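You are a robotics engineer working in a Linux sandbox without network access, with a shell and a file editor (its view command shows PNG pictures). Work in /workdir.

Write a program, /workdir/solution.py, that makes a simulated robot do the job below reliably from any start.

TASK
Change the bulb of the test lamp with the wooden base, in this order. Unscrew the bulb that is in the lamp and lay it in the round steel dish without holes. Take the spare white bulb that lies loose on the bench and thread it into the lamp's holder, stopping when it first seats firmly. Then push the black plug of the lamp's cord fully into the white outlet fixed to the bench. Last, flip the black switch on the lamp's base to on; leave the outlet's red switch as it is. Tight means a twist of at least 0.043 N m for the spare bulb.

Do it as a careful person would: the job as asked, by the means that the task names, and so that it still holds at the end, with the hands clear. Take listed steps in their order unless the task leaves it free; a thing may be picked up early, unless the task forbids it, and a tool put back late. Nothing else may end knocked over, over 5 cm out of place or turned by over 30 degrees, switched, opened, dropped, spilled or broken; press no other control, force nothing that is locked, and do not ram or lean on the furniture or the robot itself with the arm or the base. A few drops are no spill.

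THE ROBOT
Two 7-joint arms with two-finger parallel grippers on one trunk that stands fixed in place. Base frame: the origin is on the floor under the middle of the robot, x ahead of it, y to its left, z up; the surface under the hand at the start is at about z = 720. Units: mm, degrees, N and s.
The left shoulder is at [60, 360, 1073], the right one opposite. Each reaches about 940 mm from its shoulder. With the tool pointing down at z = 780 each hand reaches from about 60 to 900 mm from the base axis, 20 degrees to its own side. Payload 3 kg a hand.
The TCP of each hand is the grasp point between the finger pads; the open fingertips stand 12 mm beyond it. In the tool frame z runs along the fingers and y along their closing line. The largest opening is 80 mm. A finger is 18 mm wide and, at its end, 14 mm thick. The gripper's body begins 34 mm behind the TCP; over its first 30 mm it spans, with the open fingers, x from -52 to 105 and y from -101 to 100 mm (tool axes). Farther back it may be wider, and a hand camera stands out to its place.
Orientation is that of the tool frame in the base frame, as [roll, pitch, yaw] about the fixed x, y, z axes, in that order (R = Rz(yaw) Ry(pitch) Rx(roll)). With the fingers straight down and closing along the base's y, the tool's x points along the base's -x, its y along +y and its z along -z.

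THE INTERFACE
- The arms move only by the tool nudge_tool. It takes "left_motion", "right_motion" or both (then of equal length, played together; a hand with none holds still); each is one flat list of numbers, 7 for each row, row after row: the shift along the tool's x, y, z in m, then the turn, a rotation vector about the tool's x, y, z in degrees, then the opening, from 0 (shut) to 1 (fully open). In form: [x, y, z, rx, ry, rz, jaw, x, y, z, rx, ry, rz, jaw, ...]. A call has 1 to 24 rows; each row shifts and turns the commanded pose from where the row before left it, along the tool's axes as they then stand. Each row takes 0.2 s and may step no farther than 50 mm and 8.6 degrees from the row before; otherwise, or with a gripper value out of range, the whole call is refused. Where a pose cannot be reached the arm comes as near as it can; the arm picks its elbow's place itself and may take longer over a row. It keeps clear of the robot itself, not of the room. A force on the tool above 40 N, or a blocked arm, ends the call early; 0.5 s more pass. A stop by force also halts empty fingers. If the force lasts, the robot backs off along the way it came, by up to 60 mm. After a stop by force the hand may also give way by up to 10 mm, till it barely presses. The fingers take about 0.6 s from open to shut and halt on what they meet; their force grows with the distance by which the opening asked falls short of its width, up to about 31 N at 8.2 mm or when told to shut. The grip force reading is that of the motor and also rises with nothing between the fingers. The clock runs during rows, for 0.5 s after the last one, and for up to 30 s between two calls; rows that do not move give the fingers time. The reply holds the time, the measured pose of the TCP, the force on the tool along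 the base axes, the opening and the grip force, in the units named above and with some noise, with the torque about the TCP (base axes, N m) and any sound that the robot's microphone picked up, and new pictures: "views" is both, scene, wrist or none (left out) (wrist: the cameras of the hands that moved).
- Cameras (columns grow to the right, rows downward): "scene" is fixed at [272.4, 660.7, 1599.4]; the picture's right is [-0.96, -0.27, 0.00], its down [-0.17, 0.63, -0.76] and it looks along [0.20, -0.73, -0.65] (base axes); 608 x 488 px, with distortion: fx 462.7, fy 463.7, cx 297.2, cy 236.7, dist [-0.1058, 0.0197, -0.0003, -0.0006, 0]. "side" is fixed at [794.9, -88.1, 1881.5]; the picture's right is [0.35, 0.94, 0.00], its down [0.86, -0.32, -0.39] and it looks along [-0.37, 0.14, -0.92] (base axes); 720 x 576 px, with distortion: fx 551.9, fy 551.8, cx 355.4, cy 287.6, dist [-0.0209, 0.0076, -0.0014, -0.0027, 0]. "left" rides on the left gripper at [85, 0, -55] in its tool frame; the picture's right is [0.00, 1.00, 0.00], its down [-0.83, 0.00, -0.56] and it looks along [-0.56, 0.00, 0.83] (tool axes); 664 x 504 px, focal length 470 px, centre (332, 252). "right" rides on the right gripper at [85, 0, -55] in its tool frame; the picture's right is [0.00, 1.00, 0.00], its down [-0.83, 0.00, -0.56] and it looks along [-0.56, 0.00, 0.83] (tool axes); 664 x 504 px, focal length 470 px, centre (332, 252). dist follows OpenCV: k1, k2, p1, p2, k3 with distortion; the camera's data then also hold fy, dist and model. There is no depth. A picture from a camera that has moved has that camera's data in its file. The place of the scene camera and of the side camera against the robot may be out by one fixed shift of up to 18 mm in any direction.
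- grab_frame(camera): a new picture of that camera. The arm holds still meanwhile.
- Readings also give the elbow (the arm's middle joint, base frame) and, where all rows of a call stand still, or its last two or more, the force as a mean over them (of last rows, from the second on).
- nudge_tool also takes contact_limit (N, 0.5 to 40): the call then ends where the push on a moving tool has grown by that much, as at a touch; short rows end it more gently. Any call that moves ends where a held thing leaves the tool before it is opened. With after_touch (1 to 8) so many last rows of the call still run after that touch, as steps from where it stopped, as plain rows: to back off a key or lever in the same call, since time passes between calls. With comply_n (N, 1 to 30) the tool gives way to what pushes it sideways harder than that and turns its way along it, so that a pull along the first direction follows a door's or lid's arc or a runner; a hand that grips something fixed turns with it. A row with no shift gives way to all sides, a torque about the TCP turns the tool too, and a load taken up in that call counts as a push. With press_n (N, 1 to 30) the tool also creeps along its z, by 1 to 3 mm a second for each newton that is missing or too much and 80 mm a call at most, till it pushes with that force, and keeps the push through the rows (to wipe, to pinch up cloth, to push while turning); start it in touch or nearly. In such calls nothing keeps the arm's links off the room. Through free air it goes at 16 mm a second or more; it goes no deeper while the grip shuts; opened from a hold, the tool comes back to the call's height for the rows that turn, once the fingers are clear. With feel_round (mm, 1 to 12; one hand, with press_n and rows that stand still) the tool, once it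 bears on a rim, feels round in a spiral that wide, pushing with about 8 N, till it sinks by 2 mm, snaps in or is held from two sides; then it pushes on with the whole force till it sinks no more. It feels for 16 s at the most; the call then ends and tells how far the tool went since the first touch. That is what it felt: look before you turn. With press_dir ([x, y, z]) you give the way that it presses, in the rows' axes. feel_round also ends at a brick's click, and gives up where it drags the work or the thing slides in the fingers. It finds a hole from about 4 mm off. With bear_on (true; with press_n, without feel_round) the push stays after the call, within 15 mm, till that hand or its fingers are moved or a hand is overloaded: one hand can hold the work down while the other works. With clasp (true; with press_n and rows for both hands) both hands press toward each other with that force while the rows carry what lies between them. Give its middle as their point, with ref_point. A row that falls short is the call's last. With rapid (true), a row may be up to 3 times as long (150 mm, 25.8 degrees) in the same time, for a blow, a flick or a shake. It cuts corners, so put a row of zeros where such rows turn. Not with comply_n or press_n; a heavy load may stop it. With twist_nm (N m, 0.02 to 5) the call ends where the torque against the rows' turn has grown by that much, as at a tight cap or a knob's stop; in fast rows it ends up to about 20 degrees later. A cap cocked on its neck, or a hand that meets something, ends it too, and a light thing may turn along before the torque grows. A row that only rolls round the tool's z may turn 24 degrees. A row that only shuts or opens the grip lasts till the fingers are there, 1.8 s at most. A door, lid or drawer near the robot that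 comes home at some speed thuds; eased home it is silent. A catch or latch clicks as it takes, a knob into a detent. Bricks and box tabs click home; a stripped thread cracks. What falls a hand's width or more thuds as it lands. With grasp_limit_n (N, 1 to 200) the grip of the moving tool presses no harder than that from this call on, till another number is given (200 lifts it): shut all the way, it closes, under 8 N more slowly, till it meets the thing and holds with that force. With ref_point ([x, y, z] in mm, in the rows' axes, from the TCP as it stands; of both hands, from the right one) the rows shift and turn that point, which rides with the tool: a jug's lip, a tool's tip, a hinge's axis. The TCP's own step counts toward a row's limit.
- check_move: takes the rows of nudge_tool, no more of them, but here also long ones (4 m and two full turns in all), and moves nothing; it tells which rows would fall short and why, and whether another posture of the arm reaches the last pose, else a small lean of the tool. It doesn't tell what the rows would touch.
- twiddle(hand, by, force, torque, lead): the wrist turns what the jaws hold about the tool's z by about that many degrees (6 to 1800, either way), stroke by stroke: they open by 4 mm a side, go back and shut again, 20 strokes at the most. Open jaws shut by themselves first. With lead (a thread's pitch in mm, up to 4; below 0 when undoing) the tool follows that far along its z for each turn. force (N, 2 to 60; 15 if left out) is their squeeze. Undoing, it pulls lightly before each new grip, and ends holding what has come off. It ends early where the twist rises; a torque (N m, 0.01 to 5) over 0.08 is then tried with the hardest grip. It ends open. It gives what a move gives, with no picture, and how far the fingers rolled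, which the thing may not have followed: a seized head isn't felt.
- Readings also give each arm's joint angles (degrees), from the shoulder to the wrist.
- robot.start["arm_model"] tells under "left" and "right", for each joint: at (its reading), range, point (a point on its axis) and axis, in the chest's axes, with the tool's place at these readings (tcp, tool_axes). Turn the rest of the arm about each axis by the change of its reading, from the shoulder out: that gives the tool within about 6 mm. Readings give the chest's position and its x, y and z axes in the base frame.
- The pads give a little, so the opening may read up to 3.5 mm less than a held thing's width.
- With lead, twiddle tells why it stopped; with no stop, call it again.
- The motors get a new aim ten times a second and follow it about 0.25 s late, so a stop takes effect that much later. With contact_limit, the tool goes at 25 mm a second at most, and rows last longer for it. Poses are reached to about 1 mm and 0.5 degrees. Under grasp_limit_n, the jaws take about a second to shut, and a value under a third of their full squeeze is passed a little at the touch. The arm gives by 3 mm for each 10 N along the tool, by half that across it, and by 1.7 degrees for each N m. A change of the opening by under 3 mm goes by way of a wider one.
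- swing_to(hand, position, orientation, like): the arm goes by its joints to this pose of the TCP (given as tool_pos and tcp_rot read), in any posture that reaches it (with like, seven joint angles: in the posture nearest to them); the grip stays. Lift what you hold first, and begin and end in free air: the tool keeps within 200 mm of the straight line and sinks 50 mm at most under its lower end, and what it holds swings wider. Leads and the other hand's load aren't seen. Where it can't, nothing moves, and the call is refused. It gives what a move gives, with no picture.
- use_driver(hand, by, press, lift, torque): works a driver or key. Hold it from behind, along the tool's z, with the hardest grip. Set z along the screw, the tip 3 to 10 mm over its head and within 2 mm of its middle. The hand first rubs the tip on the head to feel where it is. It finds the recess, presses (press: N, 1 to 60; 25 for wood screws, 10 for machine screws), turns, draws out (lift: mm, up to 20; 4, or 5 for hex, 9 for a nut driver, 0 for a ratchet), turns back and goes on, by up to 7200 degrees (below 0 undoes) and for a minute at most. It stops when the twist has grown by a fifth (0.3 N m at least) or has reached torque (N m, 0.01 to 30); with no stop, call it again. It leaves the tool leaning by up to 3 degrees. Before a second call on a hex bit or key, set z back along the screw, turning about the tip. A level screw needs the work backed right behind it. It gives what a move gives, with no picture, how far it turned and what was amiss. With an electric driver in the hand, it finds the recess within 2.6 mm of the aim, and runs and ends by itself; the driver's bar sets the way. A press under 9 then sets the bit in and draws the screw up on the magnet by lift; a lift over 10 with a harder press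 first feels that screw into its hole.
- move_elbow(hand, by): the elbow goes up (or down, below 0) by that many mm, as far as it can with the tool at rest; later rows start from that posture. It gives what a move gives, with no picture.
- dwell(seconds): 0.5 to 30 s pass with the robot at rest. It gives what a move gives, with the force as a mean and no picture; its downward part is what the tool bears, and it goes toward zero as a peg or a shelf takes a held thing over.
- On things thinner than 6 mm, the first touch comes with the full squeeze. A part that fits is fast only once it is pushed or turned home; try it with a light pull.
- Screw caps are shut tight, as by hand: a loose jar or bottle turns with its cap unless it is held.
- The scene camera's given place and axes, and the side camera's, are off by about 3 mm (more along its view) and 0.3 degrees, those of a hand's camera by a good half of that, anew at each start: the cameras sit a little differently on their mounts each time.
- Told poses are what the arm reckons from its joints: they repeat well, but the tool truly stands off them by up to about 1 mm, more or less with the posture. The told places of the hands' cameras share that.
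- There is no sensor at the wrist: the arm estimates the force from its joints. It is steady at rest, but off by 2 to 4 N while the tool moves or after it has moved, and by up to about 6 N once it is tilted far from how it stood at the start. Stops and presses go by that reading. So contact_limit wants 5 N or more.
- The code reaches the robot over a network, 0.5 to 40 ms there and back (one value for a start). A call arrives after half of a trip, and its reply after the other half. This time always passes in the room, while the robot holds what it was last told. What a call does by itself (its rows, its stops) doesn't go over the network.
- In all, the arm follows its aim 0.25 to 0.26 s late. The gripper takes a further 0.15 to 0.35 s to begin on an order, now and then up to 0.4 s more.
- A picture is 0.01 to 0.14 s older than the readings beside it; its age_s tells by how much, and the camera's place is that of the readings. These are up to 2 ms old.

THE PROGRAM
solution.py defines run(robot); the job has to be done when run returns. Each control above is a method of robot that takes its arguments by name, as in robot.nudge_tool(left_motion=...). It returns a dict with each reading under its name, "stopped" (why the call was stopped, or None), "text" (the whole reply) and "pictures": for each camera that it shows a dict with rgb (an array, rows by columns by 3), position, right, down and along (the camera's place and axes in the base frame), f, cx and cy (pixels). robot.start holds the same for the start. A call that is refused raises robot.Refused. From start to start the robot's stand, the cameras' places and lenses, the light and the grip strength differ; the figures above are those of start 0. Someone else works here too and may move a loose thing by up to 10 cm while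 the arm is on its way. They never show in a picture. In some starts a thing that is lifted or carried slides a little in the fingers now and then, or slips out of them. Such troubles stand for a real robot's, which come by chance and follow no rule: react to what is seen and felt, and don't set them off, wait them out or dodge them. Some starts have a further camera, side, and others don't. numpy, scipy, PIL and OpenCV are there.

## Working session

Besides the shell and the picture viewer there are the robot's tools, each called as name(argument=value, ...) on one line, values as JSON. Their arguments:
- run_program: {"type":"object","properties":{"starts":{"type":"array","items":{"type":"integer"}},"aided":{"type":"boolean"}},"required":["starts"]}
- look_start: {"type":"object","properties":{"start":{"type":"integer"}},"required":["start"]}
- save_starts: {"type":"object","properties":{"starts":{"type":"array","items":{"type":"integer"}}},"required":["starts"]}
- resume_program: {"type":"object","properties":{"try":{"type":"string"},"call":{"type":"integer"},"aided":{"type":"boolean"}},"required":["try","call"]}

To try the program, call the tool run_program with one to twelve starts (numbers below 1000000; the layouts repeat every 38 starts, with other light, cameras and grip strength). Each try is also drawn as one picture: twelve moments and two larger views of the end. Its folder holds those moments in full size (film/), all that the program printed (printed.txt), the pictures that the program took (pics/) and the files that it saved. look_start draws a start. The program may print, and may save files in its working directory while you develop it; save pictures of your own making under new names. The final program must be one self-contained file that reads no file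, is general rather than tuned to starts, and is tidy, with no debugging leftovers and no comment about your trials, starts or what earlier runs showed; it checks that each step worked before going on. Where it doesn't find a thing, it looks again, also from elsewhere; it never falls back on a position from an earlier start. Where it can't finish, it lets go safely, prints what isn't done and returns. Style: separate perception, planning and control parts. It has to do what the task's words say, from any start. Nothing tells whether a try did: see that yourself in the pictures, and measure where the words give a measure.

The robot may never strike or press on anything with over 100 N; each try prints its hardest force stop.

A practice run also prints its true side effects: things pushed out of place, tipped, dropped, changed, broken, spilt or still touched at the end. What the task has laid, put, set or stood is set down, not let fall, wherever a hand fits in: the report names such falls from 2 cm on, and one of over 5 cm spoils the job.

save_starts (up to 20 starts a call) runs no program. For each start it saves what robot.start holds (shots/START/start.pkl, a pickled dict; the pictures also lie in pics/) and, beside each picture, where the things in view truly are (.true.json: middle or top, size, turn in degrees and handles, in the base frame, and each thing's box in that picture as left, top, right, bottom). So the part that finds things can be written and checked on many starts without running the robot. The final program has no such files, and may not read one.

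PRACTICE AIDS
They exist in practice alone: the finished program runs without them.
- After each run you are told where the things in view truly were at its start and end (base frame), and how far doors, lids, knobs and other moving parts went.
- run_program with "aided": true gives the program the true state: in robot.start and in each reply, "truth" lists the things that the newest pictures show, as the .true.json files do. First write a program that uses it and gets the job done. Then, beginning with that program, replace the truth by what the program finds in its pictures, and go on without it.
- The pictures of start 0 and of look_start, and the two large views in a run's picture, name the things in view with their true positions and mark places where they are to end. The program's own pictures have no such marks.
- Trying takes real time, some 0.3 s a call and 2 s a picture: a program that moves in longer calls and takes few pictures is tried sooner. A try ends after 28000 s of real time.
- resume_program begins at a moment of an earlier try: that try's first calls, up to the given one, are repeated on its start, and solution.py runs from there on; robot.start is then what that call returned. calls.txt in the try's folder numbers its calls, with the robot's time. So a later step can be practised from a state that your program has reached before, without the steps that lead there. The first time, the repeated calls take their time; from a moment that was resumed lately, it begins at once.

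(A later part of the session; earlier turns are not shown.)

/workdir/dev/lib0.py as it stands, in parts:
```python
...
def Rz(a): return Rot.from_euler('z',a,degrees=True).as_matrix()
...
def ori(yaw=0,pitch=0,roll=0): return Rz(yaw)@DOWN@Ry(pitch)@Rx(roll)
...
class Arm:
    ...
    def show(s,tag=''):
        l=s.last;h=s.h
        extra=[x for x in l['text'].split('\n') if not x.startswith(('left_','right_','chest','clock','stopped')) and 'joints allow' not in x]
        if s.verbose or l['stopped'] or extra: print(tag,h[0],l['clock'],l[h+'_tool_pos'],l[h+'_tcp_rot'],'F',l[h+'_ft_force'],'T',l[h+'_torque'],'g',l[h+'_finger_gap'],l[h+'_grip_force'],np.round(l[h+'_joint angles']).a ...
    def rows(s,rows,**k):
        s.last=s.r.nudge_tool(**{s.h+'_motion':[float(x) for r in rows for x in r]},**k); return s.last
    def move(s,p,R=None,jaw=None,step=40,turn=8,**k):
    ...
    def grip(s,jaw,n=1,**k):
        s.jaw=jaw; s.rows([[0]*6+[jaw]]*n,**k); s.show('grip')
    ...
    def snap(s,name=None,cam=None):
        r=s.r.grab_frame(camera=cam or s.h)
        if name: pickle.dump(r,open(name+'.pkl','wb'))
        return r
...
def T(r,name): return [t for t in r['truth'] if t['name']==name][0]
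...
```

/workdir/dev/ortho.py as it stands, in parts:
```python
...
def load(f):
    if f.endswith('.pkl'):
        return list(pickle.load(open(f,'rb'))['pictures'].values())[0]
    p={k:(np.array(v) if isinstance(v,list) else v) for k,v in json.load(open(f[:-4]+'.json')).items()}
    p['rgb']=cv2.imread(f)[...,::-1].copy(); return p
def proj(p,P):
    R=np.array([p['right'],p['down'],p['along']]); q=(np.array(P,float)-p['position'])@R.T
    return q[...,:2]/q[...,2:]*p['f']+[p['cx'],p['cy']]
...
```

View /tmp/a.png

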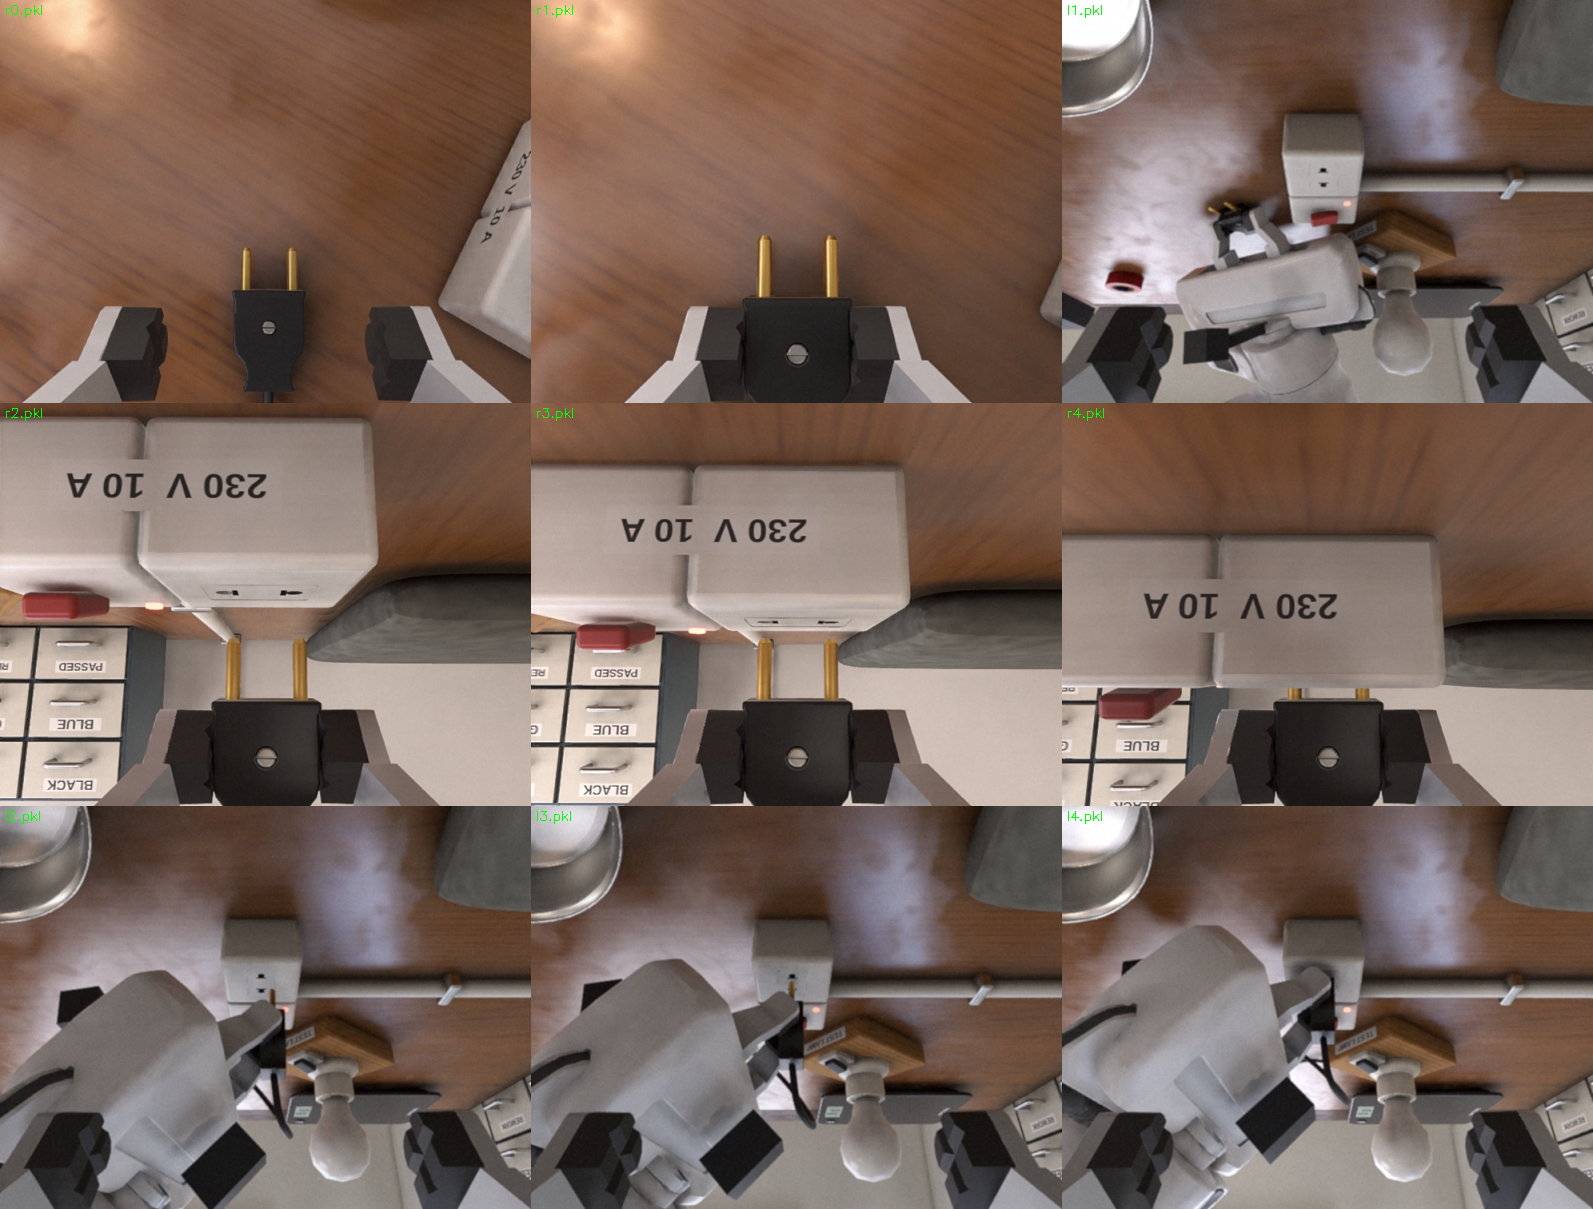

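```bash
cd /workdir; head -3 runs/008_start0/printed.txt | cut -c1-200; cat dev/lib0.py > solution.py; cat >> solution.py <<'E'
def rel(a,tag):
    r=a.snap(); b=T(r,'lamp bulb'); l=T(r,'test lamp')
    print(tag,'rel',(b['yaw']-l['yaw']+180)%360-180,'lamp',l['centre'],l['yaw'],'z',b['foot_top_z'],'hand',a.last['right_tool_pos'],a.last['right_tcp_rot'][2],a.last['right_ft_force'],a.last['right_torque'][2],(a.last['stopped'] or '')[:60])
def run(robot):
    a=Arm(robot,'right'); a.verbose=0
    a.move([700,-130,930],ori(90))
    a.move([700,-130,833],ori(90),step=20)
    a.move([700,-130,833],ori(90),step=20)
    a.grip(0,grasp_limit_n=15); rel(a,'grip')
    def go(n,d,**k):
        a.rows([[0,0,0,0,0,d,0]]*n,**k)
        for x in a.last['text'].split('\n'):
            if not x.startswith(('left_','right_','chest','clock','stopped')) and 'joints allow' not in x: print('    ',x)
    go(5,0,press_n=6); rel(a,'press')
    go(10,-6,press_n=6); rel(a,'loose')
    for th,sp in [(0.03,4),(0.045,4),(0.06,4),(0.08,4),(0.08,8),(0.08,2),(0.12,4),(0.16,4)]:
        go(24,sp,press_n=6,twist_nm=th); rel(a,'th %s %s'%(th,sp))
        go(6,-6,press_n=6); rel(a,'   loose')
E
```

```text
move err [-0.4 -0.2  0.3] 0.0 r 160.2 [697.2, -131.9, 934.4] [-178.7, -0.7, -113.8] F [0.8, -2.3, 0.5] T [0.36, -0.09, -0.1] g 79.7 0.1 [ 12  31   9  96  -7  53 -42]  
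move err [1.2 0.2 0. ] 0.2 r 169.0 [536.2, -58.8, 900.0] [-180.0, 0.1, 119.8] F [0.8, -0.5, -0.7] T [0.25, -0.15, -0.02] g 79.7 0.0 [ 38  17  -6 124   2  39  91]  
move err [-1.   0.5 -0.1] 0.4 r 170.7 [537.2, -64.1, 786.4] [179.9, -45.2, 120.4] F [0.0, -1.5, 0.0] T [0.11, -0.51, -0.18] g 56.1 0.1 [  9  38  13 115  50  51  40]  
```

run_program(starts=[0], aided=true)

```text
start 0: the program ran to its end; ended at 51 s after 41 calls; force stops 0; side effects: lamp bulb is still touched; picture: runs/009_start0/film.png
truly, at the start (base frame, mm): test lamp middle [695.0, -130.0, 751.0], turned -90.0 degrees; lamp bulb middle [700.0, -130.0, 812.0], turned -90.0 degrees; parts dish top [480.0, 190.0, 734.0], turned -90.0 degrees; black lamp plug middle [535.0, -59.0, 727.0], turned -150.0 degrees; bench outlet middle [907.0, 19.0, 927.0], turned -90.0 degrees; lamp switch middle [656.0, -130.0, 755.0], turned to -12.0 degrees (shut -12.0, open 12.0)
truly, at the end (base frame, mm): test lamp middle [700.0, -129.0, 751.0], turned -107.0 degrees; lamp bulb middle [705.0, -130.0, 812.0], turned -71.0 degrees; parts dish top [480.0, 190.0, 734.0], turned -90.0 degrees; black lamp plug middle [535.0, -59.0, 727.0], turned -150.0 degrees; bench outlet middle [907.0, 19.0, 927.0], turned -90.0 degrees; lamp switch middle [664.0, -117.0, 755.0], turned to -12.0 degrees (shut -12.0, open 12.0); outlet switch middle [621.0, -2.0, 759.0], turned to 12.0 degrees (shut -12.0, open 12.0); lamp cord middle [581.0, -270.0, 723.0]; kitchen scale middle [770.0, -340.0, 729.0], turned -90.0 degrees; kitchen scale tare button middle [684.0, -395.0, 739.0], slid to -0.0 (shut 0.0, open 2.0); blue-plug drawer middle [1042.0, -168.0, 813.0], slid to 0.0 (shut 0.0, open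 117.0); black-plug drawer middle [1042.0, -168.0, 879.0], slid to 0.0 (shut 0.0, open 117.0); passed-goods drawer middle [1042.0, -168.0, 747.0], slid to 0.0 (shut 0.0, open 117.0); green-plug drawer middle [1042.0, -280.0, 813.0], slid to 0.0 (shut 0.0, open 117.0); grey-plug drawer middle [1042.0, -280.0, 879.0], slid to 0.0 (shut 0.0, open 117.0); spare bulb middle [340.0, -50.0, 769.0], turned -90.0 degrees
truly, parts that move: lamp switch turns from -12 (shut) to 12 (open) degrees: -12 at the start, -12 to -12 on the way, -12 at the end; outlet switch turns from -12 (shut) to 12 (open) degrees: 12 at the start, 12 to 12 on the way, 12 at the end; kitchen scale tare button slides from 0 (shut) to 2 (open) mm: -0 at the start, -0 to -0 on the way, -0 at the end; black-plug drawer slides from 0 (shut) to 117 (open) mm: 0 at the start, 0 to 0 on the way, 0 at the end; blue-plug drawer slides from 0 (shut) to 117 (open) mm: 0 at the start, 0 to 0 on the way, 0 at the end; grey-plug drawer slides from 0 (shut) to 117 (open) mm: 0 at the start, 0 to 0 on the way, 0 at the end; passed-goods drawer slides from 0 (shut) to 117 (open) mm: 0 at the start, 0 to 0 on the way, 0 at the end; green-plug drawer slides from 0 (shut) to 117 (open) mm: 0 at the start, 0 to 0 on the way, 0 at the end
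[695.0, -130.0, 751.0] -90.0 z [763.0, 862.0] hand [700.0, -130.2, 832.7] -57.3 [-0.1, -1.3, 0.3] -0.08 stopped in row 9 (right hand): the torque grew by the amount
   loose rel 68.0 lamp [696.0, -130.0, 751.0] -90.0 z [763.0, 862.0] hand [700.0, -130.9, 833.3] -21.7 [-0.5, 0.1, 5.2] -0.27 
th 0.045 4 rel 31.0 lamp [696.0, -130.0, 751.0] -89.0 z [763.0, 862.0] hand [700.5, -130.3, 832.8] -57.5 [1.0, -1.9, 1.1] 0.17 stopped in row 11 (right hand): the torque grew by the amoun
   loose rel 67.0 lamp [696.0, -130.0, 751.0] -89.0 z [763.0, 862.0] hand [700.5, -130.8, 833.3] -21.6 [-2.5, -0.4, 7.2] -0.23 
th 0.06 4 rel 2.0 lamp [696.0, -130.0, 751.0] -91.0 z [762.0, 862.0] hand [701.3, -130.0, 832.2] -89.6 [-1.3, 0.3, 1.2] -0.04 stopped in row 19 (right hand): the torque grew by the amoun
   loose rel 38.0 lamp [697.0, -130.0, 751.0] -91.0 z [763.0, 862.0] hand [701.8, -130.5, 832.6] -53.5 [-2.9, -0.6, 5.0] -0.17 
th 0.08 4 rel 2.0 lamp [697.0, -130.0, 751.0] -94.0 z [763.0, 862.0] hand [702.0, -130.4, 832.0] -92.2 [0.1, -0.6, 0.1] -0.02 stopped in row 12 (right hand): the torque grew by the amoun
   loose rel 39.0 lamp [698.0, -130.0, 751.0] -94.0 z [763.0, 862.0] hand [702.3, -130.8, 832.4] -56.0 [-2.6, 0.7, 6.4] 0.03 
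th 0.08 8 rel 5.0 lamp [697.0, -130.0, 751.0] -99.0 z [763.0, 862.0] hand [702.9, -130.5, 832.1] -95.6 [-0.9, 0.3, 1.4] -0.02 stopped in row 7 (right hand): the torque grew by the amount
   loose rel 40.0 lamp [698.0, -130.0, 751.0] -98.0 z [763.0, 862.0] hand [702.9, -130.5, 832.5] -59.7 [-0.8, -2.0, 5.9] -0.12 
th 0.08 2 rel 1.0 lamp [698.0, -130.0, 751.0] -100.0 z [762.0, 862.0] hand [703.4, -130.5, 831.9] -100.0 [0.0, 0.2, 2.5] -0.08 stopped in row 22 (right hand): the torque grew by the amoun
   loose rel 37.0 lamp [699.0, -130.0, 751.0] -99.0 z [763.0, 862.0] hand [703.2, -130.6, 832.3] -63.9 [-1.0, -2.0, 6.2] -0.05 
th 0.12 4 rel 11.0 lamp [699.0, -130.0, 751.0] -99.0 z [763.0, 862.0] hand [703.8, -130.5, 832.0] -89.3 [-1.2, -0.3, 1.4] -0.03 stopped in row 7 (right hand): the torque grew by the amount
   loose rel 47.0 lamp [699.0, -130.0, 751.0] -99.0 z [763.0, 862.0] hand [703.7, -130.7, 832.4] -53.4 [-1.1, -1.2, 4.5] -0.28 
th 0.16 4 rel 1.0 lamp [699.0, -128.0, 751.0] -108.0 z [763.0, 862.0] hand [704.7, -129.7, 831.4] -108.6 [-0.4, 0.7, 0.1] -0.14 stopped in row 15 (right hand): the torque grew by the amoun
   loose rel 36.0 lamp [700.0, -129.0, 751.0] -107.0 z [763.0, 862.0] hand [705.1, -129.8, 831.7] -72.7 [-1.5, -0.4, 8.1] 0.0
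```

```bash
cd /workdir; cat dev/lib0.py > solution.py; cat >> solution.py <<'E'
N=[0]
def rel(a,tag):
    r=a.snap(); b=T(r,'lamp bulb'); l=T(r,'test lamp')
    pickle.dump(dict(r,tag=tag,read={k:v for k,v in a.last.items() if k!='pictures'}),open('s%02d.pkl'%N[0],'wb')); N[0]+=1
def run(robot):
    a=Arm(robot,'right'); a.verbose=0
    a.move([700,-130,930],ori(40))
    a.move([700,-130,833],ori(40),step=20)
    a.move([700,-130,833],ori(40),step=20)
    rel(a,'open')
    a.grip(0,grasp_limit_n=15); rel(a,'grip')
    def go(n,d,**k):
        a.rows([[0,0,0,0,0,d,0]]*n,**k); a.show()
    for i in range(3):
        go(3,-2); rel(a,'loosen free')
    for i in range(6):
        go(3,2); rel(a,'tighten free')
    a.grip(0,grasp_limit_n=200); rel(a,'hard grip')
    for p in (4,8,14,20,28):
        go(8,0,press_n=p)
        go(6,1.5,press_n=p); rel(a,'press %d'%p)
        a.grip(1); rel(a,'  open')
        a.move([*a.p[:2],833])
        a.grip(0)
E
cat > dev/relang.py <<'E'
import sys,glob,pickle; sys.path.insert(0,'/workdir/dev')
from ortho import *
def rect(p,c,yaw):
    a=np.radians(yaw+90); ex=np.array([np.cos(a),np.sin(a),0]); ey=np.array([-np.sin(a),np.cos(a),0])
    X,Y=np.meshgrid(np.arange(-70,70,.25),np.arange(-70,70,.25))
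    P=np.array([c[0],c[1],742])+X[...,None]*ex+Y[...,None]*ey
    u=proj(p,P).astype(np.float32)-.5
    return cv2.remap(p['rgb'],u[...,0],u[...,1],cv2.INTER_LINEAR).astype(np.float32)
for f in sorted(glob.glob(sys.argv[1]+'/s*.pkl')):
    d=pickle.load(open(f,'rb')); p=d['pictures']['right']; r=d['read']
    L=[t for t in d['truth'] if t['name']=='test lamp'][0]; B=[t for t in d['truth'] if t['name']==(sys.argv[2] if len(sys.argv)>2 else 'lamp bulb')][0]
    im=cv2.GaussianBlur(rect(p,L['centre'],L['yaw']),(0,0),1.5); g=im[...,1]-im[...,2]
    ys=np.r_[np.arange(120,215),np.arange(345,440)]; pts=[]
    for y in ys:
        q=np.gradient(g[y,40:95]); i=np.argmax(q[1:-1])+1; pts.append(i+.5*(q[i-1]-q[i+1])/(q[i-1]-2*q[i]+q[i+1]))
    pts=np.array(pts); m=np.ones(len(ys),bool)
    for _ in range(4):
        c=np.polyfit(ys[m],pts[m],1); m=abs(np.polyval(c,ys)-pts)<max(1,2*np.median(abs(np.polyval(c,ys)-pts)))
    ly=L['yaw']-np.degrees(np.arctan(c[0]))
    print('%-14s lamp %.2f (%d) hand %.1f rel %.2f true rel %d'%(d['tag'],ly,L['yaw'],r['right_tcp_rot'][2],(r['right_tcp_rot'][2]-ly+180)%360-180,(B['yaw']-L['yaw']+180)%360-180),r['right_ft_force'],r['right_torque'][2],r['right_tool_pos'],L['centre'],B['foot_top_z'])
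E
```

```text
(no output)
```

run_program(starts=[0], aided=true)

```text
start 0: the program ran to its end; ended at 60 s after 61 calls; force stops 0; side effects: lamp bulb is still touched; picture: runs/010_start0/film.png
truly, at the start (base frame, mm): test lamp middle [695.0, -130.0, 751.0], turned -90.0 degrees; lamp bulb middle [700.0, -130.0, 812.0], turned -90.0 degrees; parts dish top [480.0, 190.0, 734.0], turned -90.0 degrees; black lamp plug middle [535.0, -59.0, 727.0], turned -150.0 degrees; bench outlet middle [907.0, 19.0, 927.0], turned -90.0 degrees; lamp switch middle [656.0, -130.0, 755.0], turned to -12.0 degrees (shut -12.0, open 12.0)
truly, at the end (base frame, mm): test lamp middle [704.0, -125.0, 751.0], turned -147.0 degrees; lamp bulb middle [707.0, -129.0, 812.0], turned -147.0 degrees; parts dish top [480.0, 190.0, 734.0], turned -90.0 degrees; black lamp plug middle [535.0, -59.0, 727.0], turned -150.0 degrees; bench outlet middle [907.0, 19.0, 927.0], turned -90.0 degrees; lamp switch middle [684.0, -93.0, 755.0], turned to -12.0 degrees (shut -12.0, open 12.0); outlet switch middle [621.0, -2.0, 759.0], turned to 12.0 degrees (shut -12.0, open 12.0); lamp cord middle [576.0, -246.0, 723.0]; kitchen scale middle [770.0, -340.0, 729.0], turned -90.0 degrees; kitchen scale tare button middle [684.0, -395.0, 739.0], slid to -0.0 (shut 0.0, open 2.0); blue-plug drawer middle [1042.0, -168.0, 813.0], slid to 0.0 (shut 0.0, open 117.0); black-plug drawer middle [1042.0, -168.0, 879.0], slid to 0.0 (shut 0.0, open 117.0); passed-goods drawer middle [1042.0, -168.0, 747.0], slid to 0.0 (shut 0.0, open 117.0); green-plug drawer middle [1042.0, -280.0, 813.0], slid to 0.0 (shut 0.0, open 117.0); grey-plug drawer middle [1042.0, -280.0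, 879.0], slid to 0.0 (shut 0.0, open 117.0); spare bulb middle [340.0, -50.0, 769.0], turned -90.0 degrees
truly, parts that move: lamp switch turns from -12 (shut) to 12 (open) degrees: -12 at the start, -12 to -12 on the way, -12 at the end; outlet switch turns from -12 (shut) to 12 (open) degrees: 12 at the start, 12 to 12 on the way, 12 at the end; kitchen scale tare button slides from 0 (shut) to 2 (open) mm: -0 at the start, -0 to -0 on the way, -0 at the end; black-plug drawer slides from 0 (shut) to 117 (open) mm: 0 at the start, 0 to 0 on the way, 0 at the end; blue-plug drawer slides from 0 (shut) to 117 (open) mm: 0 at the start, 0 to 0 on the way, 0 at the end; grey-plug drawer slides from 0 (shut) to 117 (open) mm: 0 at the start, 0 to 0 on the way, 0 at the end; passed-goods drawer slides from 0 (shut) to 117 (open) mm: 0 at the start, 0 to 0 on the way, 0 at the end; green-plug drawer slides from 0 (shut) to 117 (open) mm: 0 at the start, 0 to 0 on the way, 0 at the end
```

```bash
cd /workdir; python3 dev/relang.py runs/010_start0
```

```text
open           lamp -89.86 (-90) hand -139.8 rel -49.94 true rel 0 [1.8, -0.1, -1.7] -0.2 [700.0, -130.0, 833.0] [695.0, -130.0, 751.0] [762.0, 861.0]
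grip           lamp -89.93 (-90) hand -139.9 rel -49.97 true rel 0 [1.6, -0.3, -1.8] -0.17 [700.3, -130.3, 833.4] [695.0, -130.0, 751.0] [762.0, 862.0]
loosen free    lamp -90.08 (-90) hand -134.1 rel -44.02 true rel 6 [1.7, -0.3, 0.3] -0.27 [700.2, -130.3, 833.5] [695.0, -130.0, 751.0] [763.0, 862.0]
loosen free    lamp -90.07 (-90) hand -127.8 rel -37.73 true rel 12 [1.1, -0.7, 2.4] -0.29 [700.2, -130.2, 833.6] [695.0, -130.0, 751.0] [763.0, 862.0]
loosen free    lamp -90.06 (-90) hand -122.1 rel -32.04 true rel 18 [0.8, 1.3, 2.8] -0.23 [700.2, -130.3, 833.6] [695.0, -130.0, 751.0] [763.0, 862.0]
tighten free   lamp -90.13 (-90) hand -127.7 rel -37.57 true rel 12 [0.4, 1.3, 4.3] -0.07 [700.2, -130.3, 833.6] [695.0, -130.0, 751.0] [763.0, 862.0]
tighten free   lamp -90.15 (-90) hand -133.8 rel -43.65 true rel 6 [1.0, 1.4, 1.2] 0.08 [700.2, -130.3, 833.5] [695.0, -130.0, 751.0] [763.0, 862.0]
tighten free   lamp -89.95 (-90) hand -139.6 rel -49.65 true rel 0 [0.9, 1.5, 0.8] -0.04 [700.3, -130.3, 833.4] [695.0, -130.0, 751.0] [762.0, 862.0]
tighten free   lamp -95.78 (-96) hand -145.8 rel -50.02 true rel 0 [0.9, 0.2, -0.1] -0.14 [700.2, -129.9, 833.4] [694.0, -129.0, 751.0] [762.0, 862.0]
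tighten free   lamp -101.77 (-102) hand -151.8 rel -50.03 true rel 0 [0.7, -0.5, 0.3] -0.1 [700.0, -129.8, 833.4] [694.0, -128.0, 751.0] [762.0, 862.0]
tighten free   lamp -107.45 (-108) hand -157.4 rel -49.95 true rel 0 [1.7, -1.4, 0.4] 0.19 [700.1, -129.9, 833.4] [695.0, -128.0, 751.0] [762.0, 861.0]
hard grip      lamp -107.76 (-108) hand -157.7 rel -49.94 true rel 0 [2.0, -1.4, 0.0] 0.02 [700.1, -129.9, 833.4] [695.0, -128.0, 751.0] [762.0, 861.0]
press 4        lamp -116.44 (-116) hand -166.5 rel -50.06 true rel -1 [2.6, -1.4, 4.0] 0.2 [700.6, -129.8, 833.5] [695.0, -127.0, 751.0] [762.0, 861.0]
  open         lamp -116.50 (-116) hand -166.4 rel -49.90 true rel 0 [1.4, -0.6, -0.3] -0.07 [700.5, -129.9, 833.4] [695.0, -127.0, 751.0] [762.0, 861.0]
press 8        lamp -124.78 (-125) hand -175.3 rel -50.52 true rel 0 [0.8, 1.3, 8.5] 0.25 [701.6, -129.2, 830.9] [697.0, -125.0, 751.0] [762.0, 861.0]
  open         lamp -124.75 (-125) hand -175.2 rel -50.45 true rel 0 [1.2, 0.8, 0.2] -0.01 [701.6, -129.2, 830.9] [697.0, -125.0, 751.0] [762.0, 861.0]
press 14       lamp -132.82 (-133) hand 176.2 rel -50.98 true rel 0 [0.5, -1.3, 15.6] 0.5 [702.2, -128.9, 828.1] [699.0, -124.0, 751.0] [762.0, 861.0]
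  open         lamp -132.78 (-133) hand 176.2 rel -51.02 true rel 0 [0.7, 0.1, 2.7] -0.02 [702.1, -128.9, 828.1] [699.0, -124.0, 751.0] [762.0, 861.0]
press 20       lamp -140.54 (-140) hand 167.5 rel -51.96 true rel 0 [0.9, -1.8, 21.4] 0.68 [703.4, -129.4, 827.1] [702.0, -125.0, 751.0] [762.0, 861.0]
  open         lamp -140.33 (-140) hand 167.6 rel -52.07 true rel 0 [0.1, 0.3, 1.2] -0.04 [703.6, -129.3, 827.2] [702.0, -125.0, 751.0] [762.0, 861.0]
press 28       lamp -147.46 (-147) hand 158.7 rel -53.84 true rel 0 [3.1, -3.0, 27.7] 0.77 [704.9, -129.2, 826.8] [704.0, -125.0, 751.0] [762.0, 861.0]
  open         lamp -147.37 (-147) hand 158.8 rel -53.83 true rel 0 [1.1, -1.0, 1.5] 0.03 [705.6, -129.2, 826.9] [705.0, -125.0, 751.0] [762.0, 861.0]
```

```bash
cd /workdir; cat dev/lib0.py > solution.py; cat >> solution.py <<'E'
K={}
def see(a,name):
    r=a.snap(); 
    pickle.dump(dict(r,read={k:v for k,v in a.last.items() if k!='pictures'}),open(name+'.pkl','wb'))
    for t in r['truth']:
        n=t['name']
        if n in('test lamp','lamp bulb','spare bulb','steel parts dish','black lamp plug','insulating tape roll','outlet switch','lamp switch'):
            if n not in K or np.abs(np.array(t['centre'])-K[n]['centre']).max()>1.5 or abs(t.get('yaw',0)-K[n].get('yaw',0))>2 or t.get('now')!=K[n].get('now'):
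                print('  ',name,a.last['clock'],n,t['centre'],t.get('yaw',t.get('now')),t.get('tilt'),'| tcp',a.p,a.last['right_finger_gap'])
            K[n]=t
    return r
def hold():
    t=K['test lamp']; y=np.radians(t['yaw']+90); return np.array(t['centre'][:2])+5*np.array([np.cos(y),np.sin(y)])
def C(n): return np.array(K[n]['centre'])
def run(robot):
    a=Arm(robot,'right'); b=Arm(robot,'left'); a.verbose=b.verbose=0
    b.move([380,420,1300],ori(0))
    a.move([510,-100,1230],ori(0,30)); see(a,'over')
    h=hold(); a.move([*h,930],ori(0,10)); see(a,'lamp0')
    for i in range(3):
        h=C('lamp bulb')[:2]
        if i==0: a.move([*h,890],ori(-35)); see(a,'lamp1'); h=C('lamp bulb')[:2];  a.move([*h,890],ori(-35))
        a.move([*h,833+2*i],ori(-35),step=15); see(a,'un%d'%i)
        a.grip(0,grasp_limit_n=18)
        a.rows([[0]*7]*3+[[0,0,0,0,0,-14,0]]*15,press_n=4); a.show('unscrew'); see(a,'un%db'%i)
        a.grip(1)
        a.rows([[0,0,0,0,0,21,1]]*(10 if i<2 else 8))
    h=hold(); R=ori(0,-45)
    a.move([*h,839],ori(0)); a.move(np.array([*h,836])-3*R[:,2],R); see(a,'regrasp'); a.grip(0)
    a.move(a.p+[0,0,40],step=10); see(a,'oldup')
    R=ori(0,25); d=C('steel parts dish')
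    a.move([d[0]+18,d[1],870],R); see(a,'dish0'); d=C('steel parts dish')
    a.move([d[0]+18,d[1],820],R); see(a,'dish1'); d=C('steel parts dish')
    a.move([d[0]+18,d[1],785],R,step=10)
    a.move([d[0]+18,d[1],758],R,step=2,contact_limit=5); see(a,'dish2')
    a.grip(0.88); a.move(a.p+[0,0,120],step=20); see(a,'dish3')
    s=C('spare bulb'); a.move([s[0],s[1],900],ori(45),jaw=1); see(a,'spare0')
    s=C('spare bulb'); a.move([s[0],s[1],850],ori(45),jaw=1); see(a,'spare1')
    s=C('spare bulb'); a.move([s[0],s[1],850],ori(45)); a.move([s[0],s[1],791],ori(45),step=15); see(a,'spare2')
    a.grip(0,grasp_limit_n=25)
    a.move([s[0],s[1],890],ori(45),step=20); see(a,'spare3')
    a.move([*hold(),895],ori(45)); see(a,'hold0')
    a.move([*hold(),875],ori(45)); see(a,'hold1')
    ok=False
    if a.last['right_finger_gap']>50:
      for k in range(3):
        off=a.p[:2]-C('spare bulb')[:2]
        a.move([*(hold()+off),860],ori(45),step=5); a.move([*(hold()+off),856],ori(45)); see(a,'hold2_%d'%k)
        a.move(a.p-[0,0,24],step=1.5,contact_limit=5); see(a,'hold3_%d'%k)
        if C('spare bulb')[2]>822:
            a.rows([[0]*7]*2+[[0,0,0,0,0,-10,0]]*6+[[0,0,0,0,0,10,0]]*6+[[0]*7]*4,press_n=3); a.show('twist'); see(a,'hold4_%d'%k)
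        if C('spare bulb')[2]<826: ok=True; break
        a.move(a.p+[0,0,8]); see(a,'hold5_%d'%k)
    if ok:
      for i in range(8):
        a.grip(1); s=C('spare bulb')
        a.move([s[0],s[1],s[2]+21],ori(110),turn=8); see(a,'in%d'%i); y0=K['test lamp']['yaw']
        a.grip(0,grasp_limit_n=18)
        a.rows([[0]*7]*3+[[0,0,0,0,0,6,0]]*20,press_n=5,twist_nm=0.15); a.show('screw'); see(a,'in%db'%i)
        if abs(K['test lamp']['yaw']-y0)>=2: break
    a.grip(1); a.move(a.p+[0,0,100]); see(a,'lamp2')
    o=C('outlet switch')+[-1,52,0]
    a.move([o[0]-5,o[1],900],ori(0,5)); a.move([o[0]-5,o[1],830],ori(0,5)); see(a,'outlet')
    p=C('black lamp plug')
    a.move([p[0],p[1],900],ori(0,15)); see(a,'plug0')
    p=C('black lamp plug'); ang=K['black lamp plug']['yaw']+270
    d=np.array([np.cos(np.radians(ang)),np.sin(np.radians(ang)),0])
    g=np.array([p[0],p[1],736.5])-6.5*d; R=ori(ang-180,45)
    a.move(g+[0,0,130],R,jaw=0.7); see(a,'plug1')
    a.move(g+[0,0,40],R,step=15,contact_limit=8); see(a,'plug2')
    a.move(g,R,step=3,contact_limit=6)
    a.grip(0,grasp_limit_n=200); see(a,'plug3')
    a.move(g+[0,0,90],R,step=15); see(a,'plug4')
    R=ori(0,-45)
    a.move([o[0]-8,o[1],830],R,turn=6); see(a,'plug5')
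    if a.last['right_finger_gap']>15:
        a.move([o[0]-8,o[1],805],R,step=10); see(a,'plug6')
        c=C('black lamp plug')
        a.move(a.p+[o[0]-c[0],o[1]-c[1],788-c[2]],step=3); see(a,'plug7')
        a.move(a.p+[0,0,-26],step=1.5,contact_limit=12); see(a,'plug8')
        a.verbose=1
        if C('black lamp plug')[2]<778:
            a.rows([[0]*7]*10,press_n=28,press_dir=[.707,0,.707]); a.show('press'); see(a,'plug9'); print(K['black lamp plug'])
    a.verbose=0
    a.grip(0.55); a.move(a.p-40*a.R[:,2],step=10); see(a,'plug10'); print(K['black lamp plug'])
    a.move(a.p+[-40,0,80])
    y=K['test lamp']['yaw']+90; R=ori(y,-40); u=Rz(y)
    t=np.array([*hold(),758])+u@[-37,0,0]-R@[9,47,12]
    a.move(t+u@[-60,0,70],R,jaw=1); see(a,'sw0')
    a.move(t+u@[-15,0,15],R,step=15); a.move(t+u@[0,0,6],R,step=5,contact_limit=6); see(a,'sw1')
    a.verbose=1
    a.move(t+[0,0,-10],R,step=1,contact_limit=9); see(a,'sw2')
    a.move(t+u@[-10,0,15],R,step=8);a.move(t+u@[-60,0,70],R,jaw=1); see(a,'sw3')
E
```

```text
(no output)
```

run_program(starts=[1,2], aided=true)

```text
start 1: the program crashed; ended at 53 s after 35 calls; force stops 0; side effects: lamp bulb is still touched; picture: runs/011_start1/film.png
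truly, at the start (base frame, mm): test lamp middle [695.0, -230.0, 751.0], turned -90.0 degrees; lamp bulb middle [700.0, -230.0, 812.0], turned -90.0 degrees; parts dish top [480.0, 90.0, 734.0], turned -90.0 degrees; black lamp plug middle [535.0, -159.0, 727.0], turned -150.0 degrees; bench outlet middle [907.0, -81.0, 927.0], turned -90.0 degrees; lamp switch middle [656.0, -230.0, 755.0], turned to -12.0 degrees (shut -12.0, open 12.0)
truly, at the end (base frame, mm): test lamp middle [698.0, -231.0, 751.0], turned -88.0 degrees; lamp bulb middle [703.0, -231.0, 858.0], turned 180.0 degrees; parts dish top [480.0, 90.0, 734.0], turned -90.0 degrees; black lamp plug middle [535.0, -159.0, 727.0], turned -150.0 degrees; bench outlet middle [907.0, -81.0, 927.0], turned -90.0 degrees; lamp switch middle [659.0, -232.0, 755.0], turned to -12.0 degrees (shut -12.0, open 12.0); outlet switch middle [621.0, -102.0, 759.0], turned to 12.0 degrees (shut -12.0, open 12.0); lamp cord middle [584.0, -376.0, 723.0]; kitchen scale middle [770.0, -440.0, 729.0], turned -90.0 degrees; kitchen scale tare button middle [684.0, -495.0, 739.0], slid to -0.0 (shut 0.0, open 2.0); black-plug drawer middle [1042.0, -268.0, 879.0], slid to 0.0 (shut 0.0, open 117.0); blue-plug drawer middle [1042.0, -268.0, 813.0], slid to 0.0 (shut 0.0, open 117.0); passed-goods drawer middle [1042.0, -268.0, 747.0], slid to 0.0 (shut 0.0, open 117.0); grey-plug drawer middle [1042.0, -380.0, 879.0], slid to 0.0 (shut 0.0, open 117.0); green-plug drawer middle [1042.0, -380.0, 813.0], slid to 0.0 (shut 0.0, open 117.0); spare bulb middle [340.0, -150.0, 769.0], turned -90.0 degrees
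truly, parts that move: lamp switch turns from -12 (shut) to 12 (open) degrees: -12 at the start, -12 to -12 on the way, -12 at the end; outlet switch turns from -12 (shut) to 12 (open) degrees: 12 at the start, 12 to 12 on the way, 12 at the end; kitchen scale tare button slides from 0 (shut) to 2 (open) mm: -0 at the start, -0 to -0 on the way, -0 at the end; black-plug drawer slides from 0 (shut) to 117 (open) mm: 0 at the start, 0 to 0 on the way, 0 at the end; blue-plug drawer slides from 0 (shut) to 117 (open) mm: 0 at the start, 0 to 0 on the way, 0 at the end; grey-plug drawer slides from 0 (shut) to 117 (open) mm: 0 at the start, 0 to 0 on the way, 0 at the end; passed-goods drawer slides from 0 (shut) to 117 (open) mm: 0 at the start, 0 to 0 on the way, 0 at the end; green-plug drawer slides from 0 (shut) to 117 (open) mm: 0 at the start, 0 to 0 on the way, 0 at the end
   over 5.5 test lamp [695.0, -230.0, 751.0] -90.0 0 | tcp [ 509.5 -100.6 1230. ] 80.0
   over 5.5 lamp bulb [700.0, -230.0, 812.0] -90.0 0 | tcp [ 509.5 -100.6 1230. ] 80.0
   over 5.5 black lamp plug [535.0, -159.0, 727.0] -150.0 90 | tcp [ 509.5 -100.6 1230. ] 80.0
   over 5.5 lamp switch [656.0, -230.0, 755.0] -12.0 None | tcp [ 509.5 -100.6 1230. ] 80.0
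   lamp0 8.8 outlet switch [621.0, -102.0, 759.0] 12.0 None | tcp [ 699.3 -230.6  930. ] 80.0
   lamp0 8.8 spare bulb [340.0, -150.0, 769.0] -90.0 0 | tcp [ 699.3 -230.6  930. ] 80.0
   un0b 18.9 test lamp [697.0, -231.0, 751.0] -88.0 0 | tcp [ 700.7 -230.8  835.3] 58.6
   un0b 18.9 lamp bulb [702.0, -231.0, 814.0] 120.0 0 | tcp [ 700.7 -230.8  835.3] 58.6
   un0b 18.9 lamp switch [658.0, -233.0, 755.0] -12.0 None | tcp [ 700.7 -230.8  835.3] 58.6
   un1b 30.2 lamp bulb [702.0, -231.0, 816.0] -30.0 0 | tcp [ 701.9 -231.4  837. ] 58.2
   un2b 41.8 lamp bulb [702.0, -231.0, 817.0] 179.0 0 | tcp [ 702.6 -230.8  838.2] 57.0
   oldup 53.1 lamp bulb [703.0, -231.0, 858.0] 180.0 1 | tcp [ 701.1 -231.4  878.2] 56.6
Traceback (most recent call last):
  File "solution.py", line 85, in run
    R=ori(0,25); d=C('steel parts dish')
                   ~^^^^^^^^^^^^^^^^^^^^
  File "solution.py", line 68, in C
    def C(n): return np.array(K[n]['centre'])
                              ~^^^
KeyError: 'steel parts dish'

start 2: the program crashed; ended at 49 s after 35 calls; force stops 0; side effects: lamp bulb is still touched; picture: runs/011_start2/film.png
truly, at the start (base frame, mm): test lamp middle [695.0, -180.0, 751.0], turned -90.0 degrees; lamp bulb middle [700.0, -180.0, 812.0], turned -90.0 degrees; parts dish top [480.0, 140.0, 734.0], turned -90.0 degrees; black lamp plug middle [535.0, -109.0, 727.0], turned -150.0 degrees; bench outlet middle [907.0, -31.0, 927.0], turned -90.0 degrees; lamp switch middle [656.0, -180.0, 755.0], turned to -12.0 degrees (shut -12.0, open 12.0)
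truly, at the end (base frame, mm): test lamp middle [695.0, -179.0, 751.0], turned -89.0 degrees; lamp bulb middle [700.0, -180.0, 857.0], turned -180.0 degrees; parts dish top [480.0, 140.0, 734.0], turned -90.0 degrees; black lamp plug middle [535.0, -109.0, 727.0], turned -150.0 degrees; bench outlet middle [907.0, -31.0, 927.0], turned -90.0 degrees; lamp switch middle [657.0, -180.0, 755.0], turned to -12.0 degrees (shut -12.0, open 12.0); outlet switch middle [621.0, -52.0, 759.0], turned to 12.0 degrees (shut -12.0, open 12.0); lamp cord middle [584.0, -326.0, 723.0]; kitchen scale middle [770.0, -390.0, 729.0], turned -90.0 degrees; kitchen scale tare button middle [684.0, -445.0, 739.0], slid to -0.0 (shut 0.0, open 2.0); black-plug drawer middle [1042.0, -218.0, 879.0], slid to 0.0 (shut 0.0, open 117.0); blue-plug drawer middle [1042.0, -218.0, 813.0], slid to 0.0 (shut 0.0, open 117.0); passed-goods drawer middle [1042.0, -218.0, 747.0], slid to 0.0 (shut 0.0, open 117.0); grey-plug drawer middle [1042.0, -330.0, 879.0], slid to 0.0 (shut 0.0, open 117.0); spare bulb middle [340.0, -100.0, 769.0], turned -90.0 degrees; green-plug drawer middle [1042.0, -330.0, 813.0], slid to 0.0 (shut 0.0, open 117.0)
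truly, parts that move: lamp switch turns from -12 (shut) to 12 (open) degrees: -12 at the start, -12 to -12 on the way, -12 at the end; outlet switch turns from -12 (shut) to 12 (open) degrees: 12 at the start, 12 to 12 on the way, 12 at the end; kitchen scale tare button slides from 0 (shut) to 2 (open) mm: -0 at the start, -0 to -0 on the way, -0 at the end; black-plug drawer slides from 0 (shut) to 117 (open) mm: 0 at the start, 0 to 0 on the way, 0 at the end; blue-plug drawer slides from 0 (shut) to 117 (open) mm: 0 at the start, 0 to 0 on the way, 0 at the end; grey-plug drawer slides from 0 (shut) to 117 (open) mm: 0 at the start, 0 to 0 on the way, 0 at the end; passed-goods drawer slides from 0 (shut) to 117 (open) mm: 0 at the start, 0 to 0 on the way, 0 at the end; green-plug drawer slides from 0 (shut) to 117 (open) mm: 0 at the start, 0 to 0 on the way, 0 at the end
   over 4.9 test lamp [695.0, -180.0, 751.0] -90.0 0 | tcp [ 509.2  -99.9 1230. ] 80.0
   over 4.9 lamp bulb [700.0, -180.0, 812.0] -90.0 0 | tcp [ 509.2  -99.9 1230. ] 80.0
   over 4.9 black lamp plug [535.0, -109.0, 727.0] -150.0 90 | tcp [ 509.2  -99.9 1230. ] 80.0
   over 4.9 lamp switch [656.0, -180.0, 755.0] -12.0 None | tcp [ 509.2  -99.9 1230. ] 80.0
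   lamp0 7.5 outlet switch [621.0, -52.0, 759.0] 12.0 None | tcp [ 700.5 -180.4  929.6] 80.0
   lamp0 7.5 spare bulb [340.0, -100.0, 769.0] -90.0 0 | tcp [ 700.5 -180.4  929.6] 80.0
   un0b 17.1 lamp bulb [700.0, -180.0, 814.0] 120.0 0 | tcp [ 700.1 -180.   835.4] 58.5
   un1b 27.7 lamp bulb [700.0, -179.0, 816.0] -30.0 0 | tcp [ 700.6 -179.2  837. ] 58.0
   un2b 38.7 lamp bulb [700.0, -179.0, 817.0] -180.0 0 | tcp [ 699.9 -178.6  838.1] 57.2
   oldup 48.8 lamp bulb [700.0, -180.0, 857.0] -180.0 0 | tcp [ 697.4 -179.7  878.4] 56.2
Traceback (most recent call last):
  File "solution.py", line 85, in run
    R=ori(0,25); d=C('steel parts dish')
                   ~^^^^^^^^^^^^^^^^^^^^
  File "solution.py", line 68, in C
    def C(n): return np.array(K[n]['centre'])
                              ~^^^
KeyError: 'steel parts dish'
```

```bash
cd /workdir; python3 - <<'E'
s=open('solution.py').read()
s=s.replace("        n=t['name']\n        if n in(","        n=t['name']\n        if n=='steel parts dish': continue\n        if n=='parts dish': n='steel parts dish'; t=dict(t,centre=t['top'])\n        if n in(")
open('solution.py','w').write(s)
E
cp solution.py dev/rough.py
```

```text
(no output)
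```

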